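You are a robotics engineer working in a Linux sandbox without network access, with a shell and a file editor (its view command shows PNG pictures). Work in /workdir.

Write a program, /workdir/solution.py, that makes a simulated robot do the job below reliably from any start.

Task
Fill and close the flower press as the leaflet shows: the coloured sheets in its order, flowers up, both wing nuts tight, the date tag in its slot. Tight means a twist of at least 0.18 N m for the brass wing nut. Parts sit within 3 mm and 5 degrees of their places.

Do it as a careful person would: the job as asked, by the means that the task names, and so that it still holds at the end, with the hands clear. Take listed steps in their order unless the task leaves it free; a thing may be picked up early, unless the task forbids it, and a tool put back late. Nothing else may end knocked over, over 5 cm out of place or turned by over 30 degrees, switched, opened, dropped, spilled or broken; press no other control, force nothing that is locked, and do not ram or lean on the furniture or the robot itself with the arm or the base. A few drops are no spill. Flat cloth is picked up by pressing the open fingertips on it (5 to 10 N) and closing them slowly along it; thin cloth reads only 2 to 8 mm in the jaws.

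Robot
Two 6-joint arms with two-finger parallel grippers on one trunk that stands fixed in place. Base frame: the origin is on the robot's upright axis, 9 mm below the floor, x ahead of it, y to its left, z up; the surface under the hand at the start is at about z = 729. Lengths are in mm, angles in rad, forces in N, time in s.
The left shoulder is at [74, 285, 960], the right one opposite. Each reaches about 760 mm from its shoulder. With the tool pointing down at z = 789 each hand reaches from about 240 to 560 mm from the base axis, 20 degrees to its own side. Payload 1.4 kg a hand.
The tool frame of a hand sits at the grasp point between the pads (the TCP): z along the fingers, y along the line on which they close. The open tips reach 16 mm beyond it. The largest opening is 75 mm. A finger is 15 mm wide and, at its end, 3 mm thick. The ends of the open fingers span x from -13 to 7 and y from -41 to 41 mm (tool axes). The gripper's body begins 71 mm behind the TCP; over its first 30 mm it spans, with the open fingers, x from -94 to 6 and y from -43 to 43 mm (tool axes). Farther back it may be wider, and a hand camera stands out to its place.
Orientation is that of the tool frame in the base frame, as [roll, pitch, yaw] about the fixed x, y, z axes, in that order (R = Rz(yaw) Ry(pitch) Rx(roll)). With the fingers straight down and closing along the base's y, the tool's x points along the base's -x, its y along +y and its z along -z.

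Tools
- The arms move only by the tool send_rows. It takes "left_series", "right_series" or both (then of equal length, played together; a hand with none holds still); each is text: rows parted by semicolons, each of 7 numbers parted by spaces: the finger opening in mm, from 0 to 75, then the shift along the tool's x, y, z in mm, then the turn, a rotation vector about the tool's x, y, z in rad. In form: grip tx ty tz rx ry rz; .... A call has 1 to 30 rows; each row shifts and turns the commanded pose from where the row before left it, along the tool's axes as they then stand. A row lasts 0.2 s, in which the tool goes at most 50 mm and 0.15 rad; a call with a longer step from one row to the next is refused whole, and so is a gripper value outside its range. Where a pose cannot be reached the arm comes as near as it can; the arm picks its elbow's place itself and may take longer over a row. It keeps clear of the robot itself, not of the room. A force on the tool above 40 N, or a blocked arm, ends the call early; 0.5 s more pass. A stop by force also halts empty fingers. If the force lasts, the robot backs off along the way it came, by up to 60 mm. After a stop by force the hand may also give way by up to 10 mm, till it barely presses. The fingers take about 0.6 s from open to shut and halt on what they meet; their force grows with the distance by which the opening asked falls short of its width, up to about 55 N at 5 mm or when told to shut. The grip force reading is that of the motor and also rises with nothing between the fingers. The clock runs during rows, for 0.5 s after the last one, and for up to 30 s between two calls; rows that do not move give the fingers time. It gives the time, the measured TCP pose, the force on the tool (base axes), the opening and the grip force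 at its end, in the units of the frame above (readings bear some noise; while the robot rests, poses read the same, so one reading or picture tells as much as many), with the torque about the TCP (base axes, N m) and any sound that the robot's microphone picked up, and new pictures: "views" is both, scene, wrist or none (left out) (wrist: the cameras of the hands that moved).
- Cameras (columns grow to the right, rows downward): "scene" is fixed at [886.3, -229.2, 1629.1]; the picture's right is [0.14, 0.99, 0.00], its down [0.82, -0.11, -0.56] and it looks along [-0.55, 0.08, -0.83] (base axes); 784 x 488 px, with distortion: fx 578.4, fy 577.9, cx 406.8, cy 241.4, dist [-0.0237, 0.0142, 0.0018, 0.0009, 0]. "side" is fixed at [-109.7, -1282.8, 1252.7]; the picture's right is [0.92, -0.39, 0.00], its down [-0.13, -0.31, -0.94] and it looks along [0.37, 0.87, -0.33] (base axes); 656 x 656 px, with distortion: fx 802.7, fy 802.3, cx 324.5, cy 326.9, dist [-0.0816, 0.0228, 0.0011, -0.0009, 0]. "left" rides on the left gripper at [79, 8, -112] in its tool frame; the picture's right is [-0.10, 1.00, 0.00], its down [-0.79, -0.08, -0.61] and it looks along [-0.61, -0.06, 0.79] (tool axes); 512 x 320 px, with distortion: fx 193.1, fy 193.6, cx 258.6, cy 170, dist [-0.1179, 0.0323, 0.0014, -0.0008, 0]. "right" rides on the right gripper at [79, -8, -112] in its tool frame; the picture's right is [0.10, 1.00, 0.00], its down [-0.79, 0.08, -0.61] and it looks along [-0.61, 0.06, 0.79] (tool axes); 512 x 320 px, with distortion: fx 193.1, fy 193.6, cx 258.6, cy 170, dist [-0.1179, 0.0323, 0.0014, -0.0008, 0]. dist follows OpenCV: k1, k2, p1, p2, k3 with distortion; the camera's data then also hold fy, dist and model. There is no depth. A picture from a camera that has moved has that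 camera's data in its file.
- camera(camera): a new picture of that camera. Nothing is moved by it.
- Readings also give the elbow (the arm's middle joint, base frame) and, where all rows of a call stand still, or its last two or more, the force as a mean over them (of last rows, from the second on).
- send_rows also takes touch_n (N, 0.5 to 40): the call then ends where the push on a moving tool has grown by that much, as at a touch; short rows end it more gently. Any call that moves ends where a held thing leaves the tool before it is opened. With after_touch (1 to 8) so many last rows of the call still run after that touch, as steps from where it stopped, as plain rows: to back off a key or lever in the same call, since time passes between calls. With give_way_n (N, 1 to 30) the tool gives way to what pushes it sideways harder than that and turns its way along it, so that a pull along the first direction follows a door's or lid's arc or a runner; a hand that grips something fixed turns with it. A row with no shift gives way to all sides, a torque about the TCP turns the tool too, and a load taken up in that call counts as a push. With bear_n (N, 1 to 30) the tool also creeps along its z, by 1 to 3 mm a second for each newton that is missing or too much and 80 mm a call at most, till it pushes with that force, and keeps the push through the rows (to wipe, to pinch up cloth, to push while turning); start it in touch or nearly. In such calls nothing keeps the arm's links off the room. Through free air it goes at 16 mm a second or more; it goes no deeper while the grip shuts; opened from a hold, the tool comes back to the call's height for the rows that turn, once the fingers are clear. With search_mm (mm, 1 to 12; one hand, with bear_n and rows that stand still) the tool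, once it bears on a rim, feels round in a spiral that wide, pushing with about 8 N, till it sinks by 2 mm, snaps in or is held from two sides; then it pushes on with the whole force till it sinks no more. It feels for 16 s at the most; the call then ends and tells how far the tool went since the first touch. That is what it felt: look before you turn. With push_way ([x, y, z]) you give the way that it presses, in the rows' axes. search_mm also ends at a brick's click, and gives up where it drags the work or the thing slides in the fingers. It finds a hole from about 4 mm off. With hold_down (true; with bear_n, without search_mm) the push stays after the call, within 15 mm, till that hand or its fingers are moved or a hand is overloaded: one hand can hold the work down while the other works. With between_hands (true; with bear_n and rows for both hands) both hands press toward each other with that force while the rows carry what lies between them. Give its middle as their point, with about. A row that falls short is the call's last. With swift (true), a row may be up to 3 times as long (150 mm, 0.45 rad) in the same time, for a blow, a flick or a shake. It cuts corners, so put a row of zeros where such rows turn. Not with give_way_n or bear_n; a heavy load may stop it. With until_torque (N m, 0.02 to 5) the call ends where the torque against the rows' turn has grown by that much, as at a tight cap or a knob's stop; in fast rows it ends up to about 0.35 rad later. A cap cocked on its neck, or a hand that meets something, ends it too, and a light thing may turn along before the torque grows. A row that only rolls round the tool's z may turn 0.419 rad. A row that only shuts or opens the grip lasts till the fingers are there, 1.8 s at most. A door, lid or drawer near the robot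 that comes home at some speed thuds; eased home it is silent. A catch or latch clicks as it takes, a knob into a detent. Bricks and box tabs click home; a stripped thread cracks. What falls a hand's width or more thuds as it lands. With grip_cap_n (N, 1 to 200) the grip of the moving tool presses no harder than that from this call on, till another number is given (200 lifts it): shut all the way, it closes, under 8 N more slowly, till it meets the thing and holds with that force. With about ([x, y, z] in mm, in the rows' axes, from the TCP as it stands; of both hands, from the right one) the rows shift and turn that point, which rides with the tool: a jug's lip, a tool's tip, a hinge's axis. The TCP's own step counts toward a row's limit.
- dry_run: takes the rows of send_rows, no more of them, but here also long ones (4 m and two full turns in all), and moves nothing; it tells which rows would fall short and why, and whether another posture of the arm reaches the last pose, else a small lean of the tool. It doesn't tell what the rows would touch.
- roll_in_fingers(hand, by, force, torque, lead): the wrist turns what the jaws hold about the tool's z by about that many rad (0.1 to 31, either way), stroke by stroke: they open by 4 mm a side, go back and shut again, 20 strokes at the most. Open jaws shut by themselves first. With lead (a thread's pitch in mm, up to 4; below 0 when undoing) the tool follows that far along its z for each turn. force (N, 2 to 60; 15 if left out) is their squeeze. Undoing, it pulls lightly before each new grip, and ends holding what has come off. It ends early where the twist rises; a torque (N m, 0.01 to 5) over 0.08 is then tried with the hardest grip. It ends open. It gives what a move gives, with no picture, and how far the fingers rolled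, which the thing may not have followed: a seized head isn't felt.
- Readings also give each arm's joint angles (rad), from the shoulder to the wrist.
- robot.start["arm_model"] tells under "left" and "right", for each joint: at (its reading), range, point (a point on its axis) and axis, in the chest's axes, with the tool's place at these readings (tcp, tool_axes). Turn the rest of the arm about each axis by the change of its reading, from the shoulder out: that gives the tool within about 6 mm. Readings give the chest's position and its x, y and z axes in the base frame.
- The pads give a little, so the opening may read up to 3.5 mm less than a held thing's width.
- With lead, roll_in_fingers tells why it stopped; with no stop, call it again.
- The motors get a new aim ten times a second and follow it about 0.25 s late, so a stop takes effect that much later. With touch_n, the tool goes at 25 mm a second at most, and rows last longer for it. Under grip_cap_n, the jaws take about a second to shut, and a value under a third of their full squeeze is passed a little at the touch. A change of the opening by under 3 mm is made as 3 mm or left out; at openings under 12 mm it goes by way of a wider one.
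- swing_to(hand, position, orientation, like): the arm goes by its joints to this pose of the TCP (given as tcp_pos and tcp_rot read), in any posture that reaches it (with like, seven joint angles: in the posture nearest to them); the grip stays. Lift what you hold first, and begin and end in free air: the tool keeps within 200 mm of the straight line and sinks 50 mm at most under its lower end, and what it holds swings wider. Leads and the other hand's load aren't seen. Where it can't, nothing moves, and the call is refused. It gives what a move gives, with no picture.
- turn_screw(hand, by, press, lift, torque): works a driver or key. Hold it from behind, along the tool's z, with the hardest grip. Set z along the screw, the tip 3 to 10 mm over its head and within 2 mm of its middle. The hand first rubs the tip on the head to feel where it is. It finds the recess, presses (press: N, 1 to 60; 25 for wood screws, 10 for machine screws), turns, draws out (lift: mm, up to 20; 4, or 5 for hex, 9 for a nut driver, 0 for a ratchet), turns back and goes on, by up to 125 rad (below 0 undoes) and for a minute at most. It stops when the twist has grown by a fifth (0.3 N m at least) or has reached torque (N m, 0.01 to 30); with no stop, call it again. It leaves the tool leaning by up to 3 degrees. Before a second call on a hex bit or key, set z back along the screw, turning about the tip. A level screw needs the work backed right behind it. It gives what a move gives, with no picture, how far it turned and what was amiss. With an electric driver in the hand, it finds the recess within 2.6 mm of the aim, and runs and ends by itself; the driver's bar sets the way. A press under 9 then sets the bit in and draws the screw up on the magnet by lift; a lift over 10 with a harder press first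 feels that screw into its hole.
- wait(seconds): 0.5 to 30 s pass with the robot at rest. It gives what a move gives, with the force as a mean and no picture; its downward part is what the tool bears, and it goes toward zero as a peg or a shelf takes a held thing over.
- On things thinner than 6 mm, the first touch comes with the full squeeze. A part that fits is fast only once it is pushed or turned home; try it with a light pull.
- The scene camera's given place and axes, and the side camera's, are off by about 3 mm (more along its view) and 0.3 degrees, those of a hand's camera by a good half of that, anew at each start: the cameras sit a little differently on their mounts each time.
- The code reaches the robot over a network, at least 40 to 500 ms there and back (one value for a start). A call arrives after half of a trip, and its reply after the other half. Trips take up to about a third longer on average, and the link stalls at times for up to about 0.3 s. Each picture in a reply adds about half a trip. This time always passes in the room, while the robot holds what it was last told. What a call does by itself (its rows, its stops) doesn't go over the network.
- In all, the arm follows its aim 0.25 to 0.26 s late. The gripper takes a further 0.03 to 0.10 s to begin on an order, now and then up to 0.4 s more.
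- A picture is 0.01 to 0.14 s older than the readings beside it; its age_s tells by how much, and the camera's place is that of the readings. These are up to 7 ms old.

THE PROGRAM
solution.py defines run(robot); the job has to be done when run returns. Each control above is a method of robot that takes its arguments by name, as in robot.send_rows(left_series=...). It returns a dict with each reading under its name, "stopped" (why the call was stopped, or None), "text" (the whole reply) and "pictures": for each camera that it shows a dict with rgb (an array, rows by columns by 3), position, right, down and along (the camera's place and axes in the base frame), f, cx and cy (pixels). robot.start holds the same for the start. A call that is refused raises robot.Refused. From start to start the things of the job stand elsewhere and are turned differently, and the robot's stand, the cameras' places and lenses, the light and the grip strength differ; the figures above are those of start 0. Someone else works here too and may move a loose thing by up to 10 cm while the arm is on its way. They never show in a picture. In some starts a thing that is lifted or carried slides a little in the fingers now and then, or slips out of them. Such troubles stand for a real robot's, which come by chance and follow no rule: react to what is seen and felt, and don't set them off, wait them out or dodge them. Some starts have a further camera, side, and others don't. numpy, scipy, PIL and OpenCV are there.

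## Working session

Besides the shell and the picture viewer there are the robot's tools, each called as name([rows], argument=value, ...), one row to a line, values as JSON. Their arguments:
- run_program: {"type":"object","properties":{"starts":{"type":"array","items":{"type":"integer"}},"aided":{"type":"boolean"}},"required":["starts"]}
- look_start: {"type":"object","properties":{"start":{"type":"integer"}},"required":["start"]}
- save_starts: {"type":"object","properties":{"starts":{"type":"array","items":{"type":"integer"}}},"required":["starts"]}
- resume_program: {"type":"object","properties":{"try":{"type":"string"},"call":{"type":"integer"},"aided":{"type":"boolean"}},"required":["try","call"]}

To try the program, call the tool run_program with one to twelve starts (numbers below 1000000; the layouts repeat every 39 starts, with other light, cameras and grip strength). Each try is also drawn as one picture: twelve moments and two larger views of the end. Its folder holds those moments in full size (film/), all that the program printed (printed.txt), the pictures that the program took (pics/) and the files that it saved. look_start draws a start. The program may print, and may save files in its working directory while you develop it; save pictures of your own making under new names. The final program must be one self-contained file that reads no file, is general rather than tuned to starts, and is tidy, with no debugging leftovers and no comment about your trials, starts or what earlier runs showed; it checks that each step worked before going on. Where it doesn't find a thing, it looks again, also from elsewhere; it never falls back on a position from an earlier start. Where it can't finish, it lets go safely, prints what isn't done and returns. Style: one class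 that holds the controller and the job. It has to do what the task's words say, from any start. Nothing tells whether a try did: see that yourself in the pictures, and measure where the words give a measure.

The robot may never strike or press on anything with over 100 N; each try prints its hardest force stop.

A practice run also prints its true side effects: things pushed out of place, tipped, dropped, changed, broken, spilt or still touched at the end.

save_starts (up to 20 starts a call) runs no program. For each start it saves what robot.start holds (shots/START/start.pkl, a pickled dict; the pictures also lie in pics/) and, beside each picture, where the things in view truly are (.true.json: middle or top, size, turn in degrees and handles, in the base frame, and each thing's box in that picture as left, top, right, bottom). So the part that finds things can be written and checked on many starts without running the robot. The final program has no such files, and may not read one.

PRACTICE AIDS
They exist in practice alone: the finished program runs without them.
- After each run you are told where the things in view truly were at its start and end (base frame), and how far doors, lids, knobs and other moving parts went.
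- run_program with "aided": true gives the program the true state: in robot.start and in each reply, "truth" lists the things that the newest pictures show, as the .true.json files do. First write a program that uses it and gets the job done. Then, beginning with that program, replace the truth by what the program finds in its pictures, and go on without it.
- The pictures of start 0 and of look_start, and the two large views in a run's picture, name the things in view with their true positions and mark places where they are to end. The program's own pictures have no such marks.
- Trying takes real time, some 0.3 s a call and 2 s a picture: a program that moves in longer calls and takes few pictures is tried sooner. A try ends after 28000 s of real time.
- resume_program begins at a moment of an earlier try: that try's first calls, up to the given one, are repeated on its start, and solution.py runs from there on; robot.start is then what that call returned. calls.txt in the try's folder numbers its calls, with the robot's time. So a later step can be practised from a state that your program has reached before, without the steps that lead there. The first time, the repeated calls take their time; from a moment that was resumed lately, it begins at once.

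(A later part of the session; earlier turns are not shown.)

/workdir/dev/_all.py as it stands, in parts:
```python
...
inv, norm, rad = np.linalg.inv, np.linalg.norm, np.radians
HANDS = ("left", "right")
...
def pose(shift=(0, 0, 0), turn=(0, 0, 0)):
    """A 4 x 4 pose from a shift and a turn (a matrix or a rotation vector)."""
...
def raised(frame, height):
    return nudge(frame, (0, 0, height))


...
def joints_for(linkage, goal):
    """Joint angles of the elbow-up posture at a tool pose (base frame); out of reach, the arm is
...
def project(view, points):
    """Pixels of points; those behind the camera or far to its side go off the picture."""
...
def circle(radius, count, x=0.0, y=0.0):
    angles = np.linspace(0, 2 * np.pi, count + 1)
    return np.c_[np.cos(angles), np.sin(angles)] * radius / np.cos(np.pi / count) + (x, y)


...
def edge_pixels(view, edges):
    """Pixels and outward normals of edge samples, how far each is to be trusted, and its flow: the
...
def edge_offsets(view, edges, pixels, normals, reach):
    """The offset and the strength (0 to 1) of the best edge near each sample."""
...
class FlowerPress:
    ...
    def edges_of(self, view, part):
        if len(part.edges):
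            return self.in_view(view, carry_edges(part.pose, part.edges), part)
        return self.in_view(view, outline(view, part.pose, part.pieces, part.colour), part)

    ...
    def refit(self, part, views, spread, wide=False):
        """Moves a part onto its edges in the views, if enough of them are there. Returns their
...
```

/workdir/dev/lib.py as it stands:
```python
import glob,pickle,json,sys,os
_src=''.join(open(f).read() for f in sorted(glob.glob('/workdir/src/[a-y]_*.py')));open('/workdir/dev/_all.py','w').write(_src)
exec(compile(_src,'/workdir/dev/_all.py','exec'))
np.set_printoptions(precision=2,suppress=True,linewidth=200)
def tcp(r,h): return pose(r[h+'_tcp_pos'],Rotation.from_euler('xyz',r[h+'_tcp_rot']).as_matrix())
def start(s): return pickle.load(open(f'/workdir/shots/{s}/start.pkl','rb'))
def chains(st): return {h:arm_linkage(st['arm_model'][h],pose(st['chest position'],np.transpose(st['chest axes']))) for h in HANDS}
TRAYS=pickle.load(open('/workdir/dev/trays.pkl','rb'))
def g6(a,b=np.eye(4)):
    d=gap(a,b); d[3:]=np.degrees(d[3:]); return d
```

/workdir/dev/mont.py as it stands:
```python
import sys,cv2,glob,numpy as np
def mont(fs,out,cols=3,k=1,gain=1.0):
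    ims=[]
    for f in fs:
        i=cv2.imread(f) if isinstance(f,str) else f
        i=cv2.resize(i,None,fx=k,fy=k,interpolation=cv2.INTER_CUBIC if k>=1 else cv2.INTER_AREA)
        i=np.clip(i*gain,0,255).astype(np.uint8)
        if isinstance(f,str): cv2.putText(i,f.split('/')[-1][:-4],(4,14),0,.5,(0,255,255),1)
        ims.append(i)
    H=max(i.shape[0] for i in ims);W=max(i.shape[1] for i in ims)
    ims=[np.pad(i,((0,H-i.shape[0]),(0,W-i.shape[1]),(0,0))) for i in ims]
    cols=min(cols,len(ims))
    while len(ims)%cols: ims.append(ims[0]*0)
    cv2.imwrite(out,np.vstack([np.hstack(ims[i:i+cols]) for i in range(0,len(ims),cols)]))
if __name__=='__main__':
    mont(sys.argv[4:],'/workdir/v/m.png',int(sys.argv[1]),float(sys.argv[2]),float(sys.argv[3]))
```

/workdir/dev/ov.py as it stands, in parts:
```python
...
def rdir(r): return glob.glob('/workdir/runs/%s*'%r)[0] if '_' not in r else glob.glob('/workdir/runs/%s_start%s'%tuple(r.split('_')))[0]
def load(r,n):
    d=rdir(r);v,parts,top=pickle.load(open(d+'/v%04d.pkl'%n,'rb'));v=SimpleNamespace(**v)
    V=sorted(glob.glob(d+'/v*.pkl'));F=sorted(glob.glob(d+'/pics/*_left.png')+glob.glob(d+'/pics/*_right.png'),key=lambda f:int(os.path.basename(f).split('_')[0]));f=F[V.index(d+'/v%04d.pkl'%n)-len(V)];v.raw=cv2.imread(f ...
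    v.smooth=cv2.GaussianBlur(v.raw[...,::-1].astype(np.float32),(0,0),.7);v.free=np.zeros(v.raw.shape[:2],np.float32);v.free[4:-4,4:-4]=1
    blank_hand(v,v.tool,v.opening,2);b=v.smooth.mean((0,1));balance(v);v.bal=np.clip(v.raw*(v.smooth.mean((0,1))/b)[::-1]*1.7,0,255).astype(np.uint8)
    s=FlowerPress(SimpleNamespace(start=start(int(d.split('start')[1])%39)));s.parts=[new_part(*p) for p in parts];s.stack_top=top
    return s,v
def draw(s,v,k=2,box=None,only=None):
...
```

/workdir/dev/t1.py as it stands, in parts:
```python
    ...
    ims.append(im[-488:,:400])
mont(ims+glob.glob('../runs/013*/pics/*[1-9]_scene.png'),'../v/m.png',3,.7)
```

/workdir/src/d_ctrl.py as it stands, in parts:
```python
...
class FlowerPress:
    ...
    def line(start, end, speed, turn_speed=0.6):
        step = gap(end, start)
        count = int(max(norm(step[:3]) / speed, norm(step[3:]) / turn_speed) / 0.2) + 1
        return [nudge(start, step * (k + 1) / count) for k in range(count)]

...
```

```bash
cd /workdir; awk '$1>=36 && $1<=62' runs/015_start46/dbg.txt | grep -v refitW | cut -c1-130
```

```text
37 t90  look r [-0.1 -0.3 97.5 89.3 11.3 0.4] n215 0.95 inn [0.3 0.4 0.7] o51.7 F [-3.2 -0.5 0.7] tz-0.05
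37 t90    refit spacer [0.1 -0.0 87.7 -0.8 -0.2 -0.5] n51 0.70 step [0.0 -0.3 -0.7 -0.8 -0.1 0.0]
39 t93  look r [0.1 -1.0 86.3 90.0 12.4 0.6] n205 0.93 inn [0.3 0.1 0.2] o51.7 F [-1.1 0.5 2.7] tz-0.04
39 t93    refit spacer [0.4 -0.5 76.4 0.2 -0.5 0.1] n51 0.71 step [0.0 -0.0 -0.1 -0.0 -0.1 -0.1]
41 t95  look r [-0.9 -0.1 85.5 89.7 12.3 0.3] n202 0.92 inn [0.2 -0.2 0.1] o51.7 F [0.0 -0.8 1.7] tz-0.07
41 t95    refit spacer [-0.7 0.4 75.6 0.1 0.2 -0.2] n51 0.72 step [-0.0 0.0 0.1 -0.0 0.3 0.0]
43 t98  look r [-0.2 -0.3 86.5 89.9 12.4 0.7] n206 0.94 inn [-0.1 0.3 0.1] o51.7 F [-0.2 0.7 1.7] tz-0.02
43 t98    refit spacer [0.1 0.2 76.6 0.3 -0.3 0.0] n52 0.73 step [0.0 0.0 -0.0 0.1 -0.0 -0.0]
43 t98   shift [0.0 0.0 -11.3]
45 t100  look r [-0.5 -0.4 75.9 89.9 12.5 0.6] n193 0.94 inn [0.1 -0.1 0.1] o51.7 F [0.1 1.0 2.1] tz-0.05
45 t100    refit spacer [-0.3 0.1 66.1 0.3 -0.0 0.0] n50 0.70 step [-0.0 -0.0 0.0 -0.1 0.2 0.0]
45 t100   shift [0.0 0.0 -43.1]
46 t102   pre-open [0.2 -1.0 32.2 89.9 12.5 0.6] F [-1.6 -0.7 2.1] T [-0.05  0.03 -0.03]
47 t103   grip 66.0 65.5 0.2 tz-0.08
47 t103   shift [0.0 0.0 20.0]
49 t105  look r [0.2 -1.1 45.4 89.9 12.5 0.8] n213 0.86 inn [0.2 -1.0 -1.3] o65.5 F [0.0 0.5 -2.4] tz0.01
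49 t105    refit spacer [0.8 0.0 15.8 0.5 -0.1 0.0] n79 0.85 step [0.8 0.0 1.8 0.5 -0.1 -0.0]
49 t105    refit spacer [0.6 0.1 14.0 -0.0 0.0 0.1] n73 0.79 step [0.6 0.1 0.0 -0.0 0.0 0.1]
49 t105 seated True [0.6 0.1 14.0 -0.0 0.0 0.1]
49 t105 ===== pink sheet
49 t105 approach right pink sheet [56.8 -246.0 21.0 89.9 0.0 0.0] 66.0 
51 t110  look r [56.5 -244.3 49.2 89.9 0.8 0.7] n387 0.98 inn [0.2 1.6 -0.3] o65.5 F [0.2 0.1 1.0] tz-0.03
51 t110    refit pink sheet [56.8 -245.0 10.0 -0.0 0.0 -0.0] n107 1.00 step [-0.0 0.1 -0.0 -0.0 0.0 0.1]
53 t112  look r [55.3 -245.0 30.4 90.1 0.3 -0.1] n368 0.98 inn [-0.2 0.1 -0.3] o65.5 F [-4.0 -1.0 1.3] tz-0.05
53 t112    refit pink sheet [56.8 -244.9 10.0 -0.0 0.0 -0.0] n109 1.00 step [0.0 0.1 0.0 -0.0 0.0 -0.0]
55 t114  look r [57.9 -245.5 32.7 89.9 0.1 0.3] n369 0.99 inn [0.1 0.4 0.1] o65.5 F [-1.5 1.0 1.7] tz-0.05
55 t114    refit pink sheet [56.9 -244.9 10.0 -0.0 0.0 -0.0] n108 1.00 step [0.0 -0.0 0.0 -0.0 0.0 -0.0]
55 t114   shift [0.0 0.0 -11.7]
57 t119   grip 0 51.9 6.0 tz-0.03
58 t119  look r [58.9 -246.2 20.3 89.9 -0.2 0.3] n249 0.97 inn [0.1 -0.2 -0.3] o51.9 F [0.0 0.5 2.2] tz-0.03
58 t119   shift [0.0 0.0 20.0]
60 t121  look r [57.8 -246.4 33.0 90.0 -0.1 0.0] n264 0.98 inn [-0.3 -0.2 -1.5] o51.9 F [0.9 0.2 -2.4] tz-0.04
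60 t121    refit pink sheet [57.9 -245.3 22.9 -0.1 0.6 -0.0] n87 1.00 step [0.1 -0.1 0.2 -0.1 0.6 0.0]
60 t121 insert [0.0 -0.9 85.3 90.0 0.0 -0.0]
61 t124 !! insert the right arm didn't finish a move (stopped in row 8 (right hand): the held thing left the tool; the commanded p
```

```bash
cd /workdir; awk '$1>=183 && $1<=207' runs/015_start46/dbg.txt | grep -v refitW | cut -c1-130;  awk '$1==101||$1==139||$1==171||$1==329||$1==357||$1==394||$1==435||$1>=459 && $1<=472||$1==594' runs/015_start46/dbg.txt | grep -v -E "refitW|===|approach|seated" | cut -c1-130; cd dev; python3 ov.py 015 49 195 459 472 474 594
```

```text
183 t317  look l [-2.0 31.5 102.9 -90.4 13.0 0.4] n255 0.98 inn [-0.3 -0.6 0.8] o51.7 F [-0.4 -0.6 1.6] tz0.02
183 t317    refit spacer [-2.3 -2.1 93.0 -1.4 -0.3 -0.4] n39 0.66 step [0.1 -0.1 1.0 -0.7 -0.6 0.1]
185 t319  look l [-0.4 33.5 88.2 -89.8 11.7 0.6] n239 0.97 inn [-0.1 -0.1 -0.1] o51.7 F [-0.3 0.2 1.8] tz0.00
185 t319    refit spacer [-0.5 0.4 76.8 0.7 -0.1 0.1] n37 0.63 step [-0.1 0.3 -0.7 0.7 -0.1 -0.1]
187 t322  look l [1.2 34.0 89.3 -89.9 12.0 0.4] n243 0.99 inn [0.1 -0.0 0.2] o51.7 F [-1.4 1.0 2.1] tz0.02
187 t322    refit spacer [1.1 0.8 78.1 0.4 -1.0 0.0] n37 0.64 step [-0.1 -0.1 0.0 -0.0 -0.6 0.0]
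189 t324  look l [2.5 35.6 86.7 -89.5 11.7 0.9] n234 0.98 inn [0.4 0.3 -0.2] o51.7 F [1.4 -1.7 1.8] tz0.03
189 t324    refit spacer [2.4 2.5 75.5 0.4 -0.4 0.4] n38 0.64 step [-0.0 0.1 0.1 -0.2 0.1 -0.0]
191 t326  look l [1.3 34.0 88.7 -90.0 11.6 1.0] n241 0.98 inn [0.2 0.1 0.2] o51.7 F [-1.0 1.1 1.3] tz0.06
191 t326    refit spacer [0.9 0.9 77.5 0.4 -0.7 -0.1] n37 0.62 step [-0.1 -0.0 0.0 -0.1 -0.4 -0.0]
193 t329  look l [0.7 32.7 88.6 -89.9 12.0 1.7] n245 0.98 inn [0.1 -0.1 0.1] o51.7 F [-0.8 0.3 0.3] tz0.02
193 t329    refit spacer [0.3 -0.4 77.6 -0.0 0.5 0.0] n35 0.59 step [0.1 0.1 0.0 -0.0 0.6 0.1]
195 t331  look l [-1.7 32.7 79.5 -89.4 8.4 1.8] n230 0.98 inn [-0.7 -0.1 -1.2] o51.9 F [5.8 -6.1 1.2] tz0.09
195 t331    refit spacer [-2.5 -0.3 71.4 -0.4 0.7 -0.0] n21 0.45 step [0.0 -0.2 1.5 1.1 -0.2 0.2]
197 t334  look l [-0.5 36.3 89.6 -90.3 16.2 0.3] n230 0.90 inn [0.5 0.4 0.5] o51.9 F [-0.3 -1.4 0.8] tz0.02
197 t334    refit spacer [-0.7 2.3 78.6 0.6 0.2 -0.0] n26 0.48 step [0.0 -0.6 2.1 0.6 -0.7 0.5]
199 t336  look l [1.1 34.3 84.5 -90.7 14.5 1.1] n236 0.97 inn [-0.1 -0.0 0.6] o51.9 F [-0.1 0.1 1.8] tz0.03
199 t336    refit spacer [-0.4 -1.5 79.9 -0.4 0.2 -1.0] n26 0.52 step [-0.9 0.2 0.4 0.1 0.4 -0.9]
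201 t339  look l [0.3 34.8 82.1 -89.6 14.3 1.3] n228 0.96 inn [0.4 0.4 -0.2] o51.9 F [-4.8 3.9 0.7] tz0.02
201 t339    refit spacer [-1.8 -0.6 77.3 0.2 1.4 -0.8] n31 0.57 step [-1.1 0.4 0.0 0.4 1.0 -0.8]
203 t341  look l [-1.1 36.5 78.4 -88.9 14.2 0.8] n219 0.96 inn [-0.9 -0.5 -0.6] o51.9 F [3.1 -3.9 -0.4] tz0.01
203 t341    refit spacer [-2.7 1.1 73.6 0.2 0.9 -0.1] n19 0.35 step [0.3 0.1 0.3 0.6 -0.4 0.1]
205 t343  look l [0.4 35.1 79.6 -89.2 11.9 -0.2] n227 0.98 inn [-0.1 -0.1 0.7] o51.7 F [-4.2 4.4 1.4] tz0.02
205 t343    refit spacer [-2.2 -2.0 80.4 -0.3 1.0 -1.4] n21 0.52 step [-1.1 -0.5 0.9 0.2 0.6 -1.2]
207 t346  look l [-1.2 36.5 78.2 -88.3 11.4 -0.8] n225 0.98 inn [-0.6 -0.4 0.4] o51.7 F [-0.8 -1.0 0.7] tz-0.09
207 t346    refit spacer [-4.0 -0.8 79.8 -0.6 1.0 -1.2] n22 0.55 step [-0.8 -0.2 1.1 -0.8 0.5 -0.7]
207 t346 !! insert the spacer doesn't go in
101 t189  look r [-0.2 -2.2 50.0 89.9 0.5 0.4] n316 0.86 inn [0.3 -0.4 -1.4] o65.7 F [0.3 0.1 -3.1] tz-0.04
101 t189    refit pink sheet [0.6 -0.0 18.5 -0.2 0.4 0.0] n104 0.97 step [0.6 -0.0 0.5 -0.2 0.4 0.0]
101 t189    refit pink sheet [0.6 0.0 18.0 -0.0 0.0 0.0] n104 0.97 step [0.6 0.0 0.0 -0.0 0.0 0.0]
139 t243  look l [1.7 32.1 50.4 -90.9 14.2 0.9] n254 0.80 inn [-0.6 0.1 -1.5] o65.7 F [0.2 -0.3 -2.5] tz0.03
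139 t243    refit spacer [0.3 -0.8 21.3 0.2 -0.0 -0.1] n59 0.75 step [0.3 -0.9 0.9 0.2 -0.0 -0.1]
139 t243    refit spacer [0.2 -0.0 20.4 0.0 0.0 -0.1] n55 0.69 step [0.2 -0.0 0.0 0.0 0.0 -0.0]
171 t292  look r [-0.4 -1.4 56.4 89.9 0.3 0.2] n289 0.84 inn [0.8 -0.7 -1.2] o65.7 F [0.0 0.5 -3.8] tz-0.04
171 t292    refit yellow sheet [-0.0 -0.2 24.3 -0.2 0.5 -0.1] n102 0.95 step [-0.0 -0.2 -0.1 -0.2 0.5 -0.0]
171 t292    refit yellow sheet [-0.0 -0.2 24.4 -0.0 0.0 -0.1] n102 0.95 step [-0.0 -0.2 -0.0 -0.0 0.0 -0.0]
329 t553  look l [0.8 15.1 59.3 -90.3 14.7 0.4] n266 0.82 inn [0.4 0.6 -1.5] o65.5 F [-0.7 -0.9 -2.9] tz0.03
329 t553    refit spacer [1.3 0.7 27.2 -0.4 -0.2 0.1] n68 0.78 step [1.3 0.7 0.4 -0.4 -0.2 0.3]
329 t553    refit spacer [1.1 -0.1 26.8 -0.0 -0.0 -0.1] n66 0.77 step [1.1 -0.1 0.0 -0.0 -0.0 -0.1]
357 t598  look r [0.8 -69.3 63.7 90.0 -23.6 0.8] n323 0.88 inn [0.5 0.3 -1.5] o65.7 F [0.3 0.1 -1.9] tz-0.04
357 t598    refit blue sheet [0.4 -1.3 30.9 0.2 0.4 -0.3] n61 0.97 step [0.4 -1.3 0.1 0.2 0.4 -0.2]
357 t598    refit blue sheet [0.3 -0.9 30.8 0.0 -0.0 -0.2] n60 0.96 step [0.3 -0.9 -0.0 0.0 -0.0 0.1]
394 t650  look r [1.0 -3.0 65.1 90.0 0.1 -1.3] n252 0.86 inn [0.6 -0.2 -1.4] o65.5 F [-0.1 1.6 -2.3] tz-0.05
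394 t650    refit spacer [0.3 -0.7 32.8 0.1 0.3 180.0] n79 0.74 step [0.3 -0.7 -0.4 -0.2 0.1 -0.1]
394 t650    refit spacer [0.3 -0.6 33.2 0.0 0.0 -180.0] n79 0.74 step [0.3 -0.6 -0.0 0.0 -0.0 0.0]
435 t703  look r [0.9 -4.6 68.6 89.8 0.3 0.8] n287 0.96 inn [0.3 0.5 -1.0] o65.7 F [-0.7 0.0 -2.5] tz-0.04
435 t703    refit green sheet [0.3 -1.0 35.6 0.1 0.6 -0.1] n102 0.96 step [0.3 -1.0 -1.6 0.1 0.6 0.0]
435 t703    refit green sheet [0.4 -1.0 37.2 -0.0 -0.0 -0.1] n101 0.94 step [0.4 -1.0 -0.0 -0.0 -0.0 0.0]
459 t742  look l [0.6 32.1 71.1 -89.6 12.3 -0.5] n240 0.85 inn [0.0 0.6 -1.3] o65.5 F [3.1 -2.9 -0.9] tz0.04
459 t742    refit spacer [0.4 -0.5 39.4 -0.6 0.1 0.1] n65 0.80 step [0.4 -0.5 -0.2 -0.6 0.1 -0.1]
459 t742    refit spacer [0.3 -0.0 39.6 -0.0 -0.0 -0.0] n61 0.75 step [0.3 -0.0 -0.0 -0.0 -0.0 -0.1]
462 t753  look r [150.1 -1.3 67.9 18.8 30.0 0.1] n236 0.96 inn [-0.2 0.1 1.1] o0.0 F [-1.1 -0.1 1.3] tz-0.07
462 t753    refit top [167.2 0.0 10.0 -0.0 0.0 0.1] n87 0.91 step [0.0 -0.1 0.0 -0.0 0.0 -0.0]
464 t756  look r [150.5 -0.3 56.0 19.0 30.3 -0.0] n226 0.93 inn [-0.1 0.2 0.3] o0.0 F [-0.6 0.2 3.0] tz-0.05
464 t756    refit top [167.2 -0.1 10.0 0.0 0.0 0.0] n77 0.83 step [0.0 -0.1 0.0 0.0 0.0 -0.1]
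464 t756   shift [0.0 0.0 -16.6]
465 t757   shift [0.0 0.0 -3.0]
466 t759   shift [-40.0 0.0 0.0]
467 t761   shift [0.0 0.0 25.0]
468 t763 find top
470 t769  look r [126.4 -32.4 98.8 -90.1 -24.5 -0.4] n190 0.78 inn [-1.2 0.5 0.8] o75.0 F [-1.5 -0.3 1.5] tz-0.06
470 t769   traces [144.8 10.9 4.6] [263.0 -19.3 70.9]
472 t774  look r [119.6 27.8 87.3 -29.9 24.0 -1.0] n230 0.81 inn [0.3 0.3 -0.1] o75.0 F [3.8 0.9 0.7] tz-0.04
594 t1044  look r [6.3 4.2 69.2 -90.3 -33.7 1.2] n168 0.64 inn [5.8 0.3 -0.1] o73.7 F [-1.3 1.4 -2.0] tz-0.04
594 t1044    refit top [0.0 0.0 43.6 0.0 0.0 -0.3] n12 0.12 step [-0.2 0.2 -0.1 -0.7 -0.1 0.9]
594 t1044 find top
```

View /workdir/v/m.png

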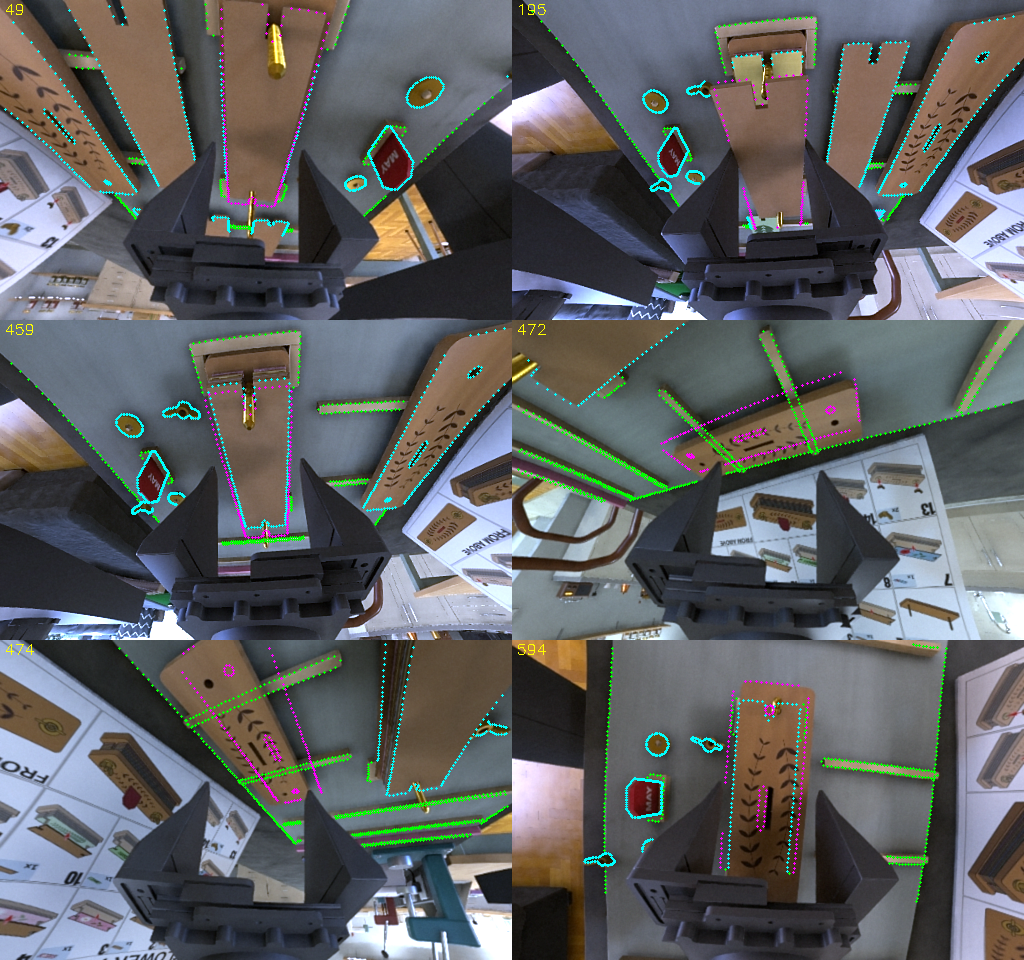

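```bash
cd /workdir/dev; cat > t2.py <<'EOF'
from ov import *
ims=[]
for n in map(int,sys.argv[2:]):
    s,v=load(sys.argv[1],n)
    for y in (78,-78):
        c=project(v,(0,y,70));k=6;r=25
        im=draw(s,v,k,(*c,r),[p for p in s.parts if p.state=='held'])
        for z in (71.3,60,50,40):
          for p in project(v,np.c_[circle(3,24,0,y),[z]*25]): cv2.circle(im,tuple(((p+.5-c.astype(int)+r)*k).astype(int).tolist()),0,(0,0,255),-1)
        cv2.putText(im,str(n),(4,14),0,.5,(0,255,255),1);ims.append(im)
mont(ims,'../v/m.png',4)
EOF
python3 t2.py 015 43 45 49 139 193 195 197 201; awk '$1>=195 && $1<=201' ../runs/015_start46/dbg.txt | grep refitW
```

```text
195 t331    refitW spacer [-1.9 0.6 63.9 8.5 1.7 0.7] n36 0.65 step [0.2 0.9 -1.0 0.9 0.5 0.2]
197 t334    refitW spacer [-0.8 0.2 85.6 -2.2 -1.0 0.3] n27 0.52 step [-0.1 -0.0 0.0 0.0 -0.4 -0.0]
199 t336    refitW spacer [-0.8 -0.9 78.9 0.6 1.1 -1.3] n29 0.55 step [-0.6 0.3 -2.0 1.5 0.8 -0.5]
201 t339    refitW spacer [-1.7 1.7 79.0 -0.6 0.0 -0.7] n25 0.52 step [-0.3 0.2 -0.5 0.6 -0.4 -0.2]Traceback (most recent call last):
  File "/workdir/dev/t2.py", line 7, in <module>
    im=draw(s,v,k,(*c,r),[p for p in s.parts if p.state=='held'])
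  File "/workdir/dev/ov.py", line 13, in draw
    E=[(s.in_view(v,s.fixed),(0,255,0))]+[(s.edges_of(v,p),(255,255,0) if p.state in('loose','placed') else (255,0,255)) for p in s.parts if (only is None or p in only) and not(p.state=='lost' and not p.pose[:3,3].any())]
                                                                                                                                                              ^^^^^^^^^
ValueError: The truth value of an array with more than one element is ambiguous. Use a.any() or a.all()
```

View /workdir/v/m.png

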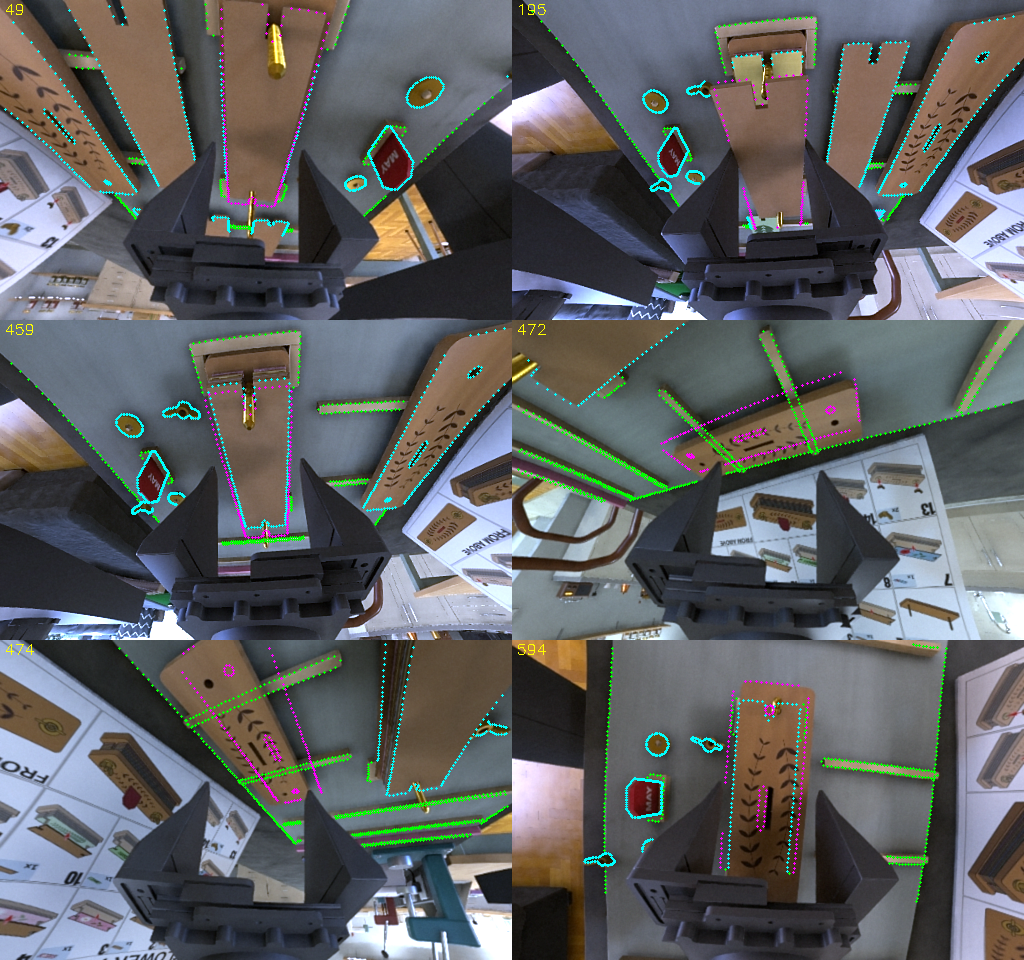

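```bash
cd /workdir/dev; sed -i 's/p in only)/any(p is q for q in only))/' ov.py; rm ../v/m.png; python3 t2.py 015 43 45 49 139 193 195 197 201
```

```text
(no output)
```

View /workdir/v/m.png

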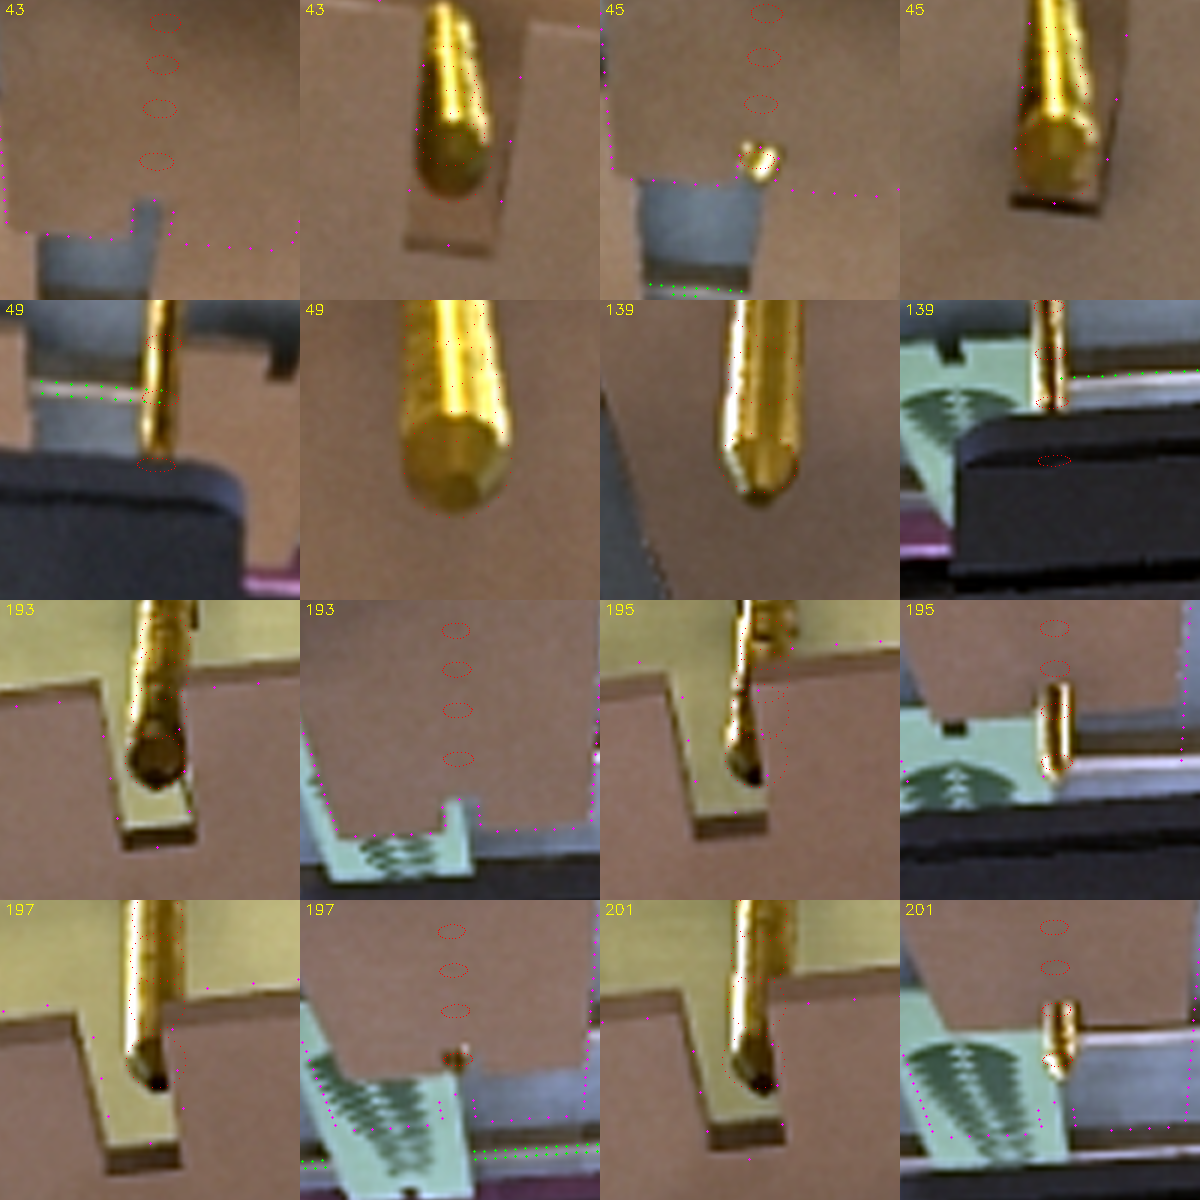

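```bash
cd /workdir/dev; cat > lag.py <<'EOF'
from ov import *
def lags(r):
    log=pickle.load(open(rdir(r)+'/log.pkl','rb'));st=log[0][2];C=chains(st);aim={h:tcp(st,h) for h in HANDS};out=[]
    cam=lambda p:pose(p['position'],Rotation.from_matrix(np.transpose([p['right'],p['down'],p['along']])).as_matrix())
    M={h:inv(aim[h])@cam(st['pictures'][h]) for h in HANDS}
    for i,(n,kw,r) in enumerate(log):
        for h in HANDS:
            if n=='send_rows' and h+'_series' in kw:
                Q=[]
                for row in kw[h+'_series'].split(';'):
                    x=np.array(row.split(),float);aim[h]=aim[h]@pose(x[1:4],x[4:]);Q.append(joints_for(C[h],aim[h]))
                if r['stopped'] or 'out of reach' in r['text']: aim[h]=tcp(r,h)
                later=cam(log[i+1][2]['pictures'][h])@inv(M[h]) if i+1<len(log) and log[i+1][0]=='camera' and h in log[i+1][2]['pictures'] else None
                out.append((i,h,np.array(Q),joints_for(C[h],tcp(r,h)),None if later is None else joints_for(C[h],later),(joints_for(C[h],raised(aim[h],-1))-Q[-1]),r['t']))
    return out
if __name__=='__main__':
    f=lambda v:' '.join('%5.1f'%x for x in v*1000);prev=0
    for i,h,Q,q,l,d,t in lags(sys.argv[1]):
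        if any(int(a)<=i<=int(b) for a,b in zip(sys.argv[2::2],sys.argv[3::2])) and l is not None: print(i,h[0],len(Q),'dcmd',f(Q[-1]-prev) if len(Q)<13 else 'dq/dz '+f(d),'| lag',f(Q[-1]-l))
        prev=Q[-1]
EOF
python3 lag.py 015 36 44 182 194 375 389 415 431
```

```text
36 r 23 dcmd dq/dz   0.0   1.5   1.7  -3.2   0.0   0.0 | lag  -1.0   1.0   5.0  -8.5  -7.2 -15.6
38 r 8 dcmd  -5.6  10.3  30.6 -46.1 -14.4 -10.7 | lag   0.6   2.6   1.2  -5.2  -4.8  -9.9
40 r 8 dcmd   0.4   1.9  -3.7   4.9  -0.4   1.9 | lag  -2.3   0.8   0.3  -3.3  -5.5 -15.8
42 r 8 dcmd   0.5  -5.6   7.8  -8.3   3.0   0.5 | lag  -0.0   1.2   1.8  -4.4  -2.2 -10.4
44 r 7 dcmd   0.5  19.2  16.8 -36.2   0.1   0.5 | lag  -0.6   3.0   2.2  -7.3  -2.5 -10.8
182 l 22 dcmd dq/dz   0.0   0.5   3.0  -3.5   0.0   0.0 | lag  -5.3 -15.0  57.0 -35.8  11.7  -9.1
184 l 8 dcmd  -1.3  46.1 -29.2   4.4  12.5   3.7 | lag  -6.0  -8.4  46.5 -30.2  10.6 -12.9
186 l 8 dcmd  -3.1 -10.2  18.7 -15.6  -9.3  -2.6 | lag  -6.2 -12.1  56.9 -38.7   2.8 -10.1
188 l 8 dcmd  -3.4  13.0 -22.9  17.6 -14.1  -1.8 | lag  -4.5 -12.5  50.7 -32.4  -4.9 -13.8
190 l 8 dcmd   2.6   2.2  -7.7   6.1  -3.9  -0.7 | lag  -5.7 -18.5  66.4 -44.8  -7.4 -10.5
192 l 8 dcmd  -1.8   9.2 -16.5  11.9  -9.2   0.5 | lag  -5.7 -17.1  64.8 -41.8  -4.0 -11.1
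194 l 8 dcmd  17.8 100.1 -183.3 127.8  57.3  18.4 | lag  -4.2 -25.6  63.2 -33.0   8.2 -10.7
375 r 6 dcmd -10.0  13.6  18.3 -31.9   0.0 -25.0 | lag  -4.6   2.4   5.4  -9.4  -0.9 -10.7
377 r 8 dcmd  -2.1  16.8  21.4 -37.2   3.0   0.7 | lag  -3.0   7.5   2.5  -9.3   1.7 -11.1
379 r 8 dcmd   2.4   9.9 -11.1  10.8   5.6   0.8 | lag  -2.6   4.9   7.0 -12.0   5.0 -11.9
381 r 8 dcmd  -3.7   2.3  -5.3   5.8 -11.0  -4.6 | lag   0.0   8.3   4.0 -10.9  -2.4  -9.7
383 r 8 dcmd   0.7   7.4  -9.8  10.2  -4.0  -1.0 | lag  -3.3   8.3   3.6 -11.8  -6.4 -12.0
385 r 8 dcmd  -3.8  -0.2  -0.8   0.2 -11.6  -2.0 | lag  -1.4   5.9   5.3 -12.3  -3.1 -14.9
387 r 8 dcmd   1.3   6.6 -10.5  10.8   1.4  -1.8 | lag  -1.3   6.1   7.2 -14.2  -1.6 -11.5
389 r 7 dcmd   0.6  19.0  16.8 -35.9   0.0   0.6 | lag  -1.3   4.5   6.6 -13.2  -2.0 -11.0
416 r 8 dcmd  -6.2 -20.5  25.4 -22.8  -7.3  -6.8 | lag  -2.1   8.1  -2.1  -7.8  -0.3  -9.5
418 r 8 dcmd  -1.5   0.8  -4.4   3.6  -4.9  -0.7 | lag  -1.6   3.7   5.7 -15.4  -3.8 -11.1
420 r 8 dcmd   0.8  -2.8   3.3  -4.4  -3.9  -0.4 | lag  -2.5   6.3   7.8 -16.2  -5.2 -12.1
422 r 8 dcmd   7.4   9.4  -6.4   4.9  15.8   5.3 | lag  -5.1   4.4   7.0 -12.2   1.3 -10.5
424 r 8 dcmd  -9.1  -6.9   5.3  -1.1 -12.2  -4.7 | lag  -0.4   4.8   9.9 -16.2  -0.6 -11.2
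426 r 8 dcmd   8.1  15.7 -16.4  13.6  14.9   5.7 | lag  -3.5   9.9  -1.0  -8.3   5.1 -10.1
428 r 8 dcmd  -6.5 -16.4  19.2 -17.8  -7.6  -5.1 | lag  -4.3   4.5   8.0 -16.5  -1.4 -11.2
430 r 7 dcmd   0.6  19.1  16.5 -35.7   0.0   0.6 | lag  -4.1   8.2   3.4 -15.4  -1.2  -9.8
```

```bash
cd /workdir/dev; awk '$1>=191 && $1<=193' ../runs/015_start46/dbg.txt | grep refitW; cat > t3.py <<'EOF'
from ov import *
ims=[]
for n in map(int,sys.argv[2:]):
    s,v=load(sys.argv[1],n);p=[p for p in s.parts if p.state=='held'][0];s.refit(p,[v],(1,1,1,.02,.02,.02))
    e=s.edges_of(v,p);px,nm,t,fl=edge_pixels(v,e);o,st=edge_offsets(v,e,px,nm,2);k=4
    im=cv2.resize(v.bal,None,fx=k,fy=k,interpolation=cv2.INTER_CUBIC)
    for a,b,c,d,w in zip(px,nm,o,st,t):
        if w>0:
            A=tuple(((a+.5)*k).astype(int).tolist());cv2.circle(im,A,1+int(2*w),(0,255,0) if d>.1 and abs(c)<1 else (0,0,255),1)
            if d>.1: cv2.line(im,A,tuple(((a+.5+5*c*b)*k).astype(int).tolist()),(255,255,0))
    x=int(px[:,0].mean());ims.append(im[:240*k,(x-70)*k:(x+70)*k])
mont(ims,'../v/m.png',3)
EOF
python3 t3.py 015 35 43 191
```

```text
191 t326    refitW spacer [0.5 0.2 85.0 -5.5 -0.8 -0.4] n29 0.65 step [-0.2 -0.1 0.3 -0.1 -0.5 -0.1]
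193 t329    refitW spacer [-0.2 -0.8 82.7 -4.1 0.6 -0.4] n34 0.70 step [-0.1 -0.0 0.1 -0.0 0.1 -0.1]
```

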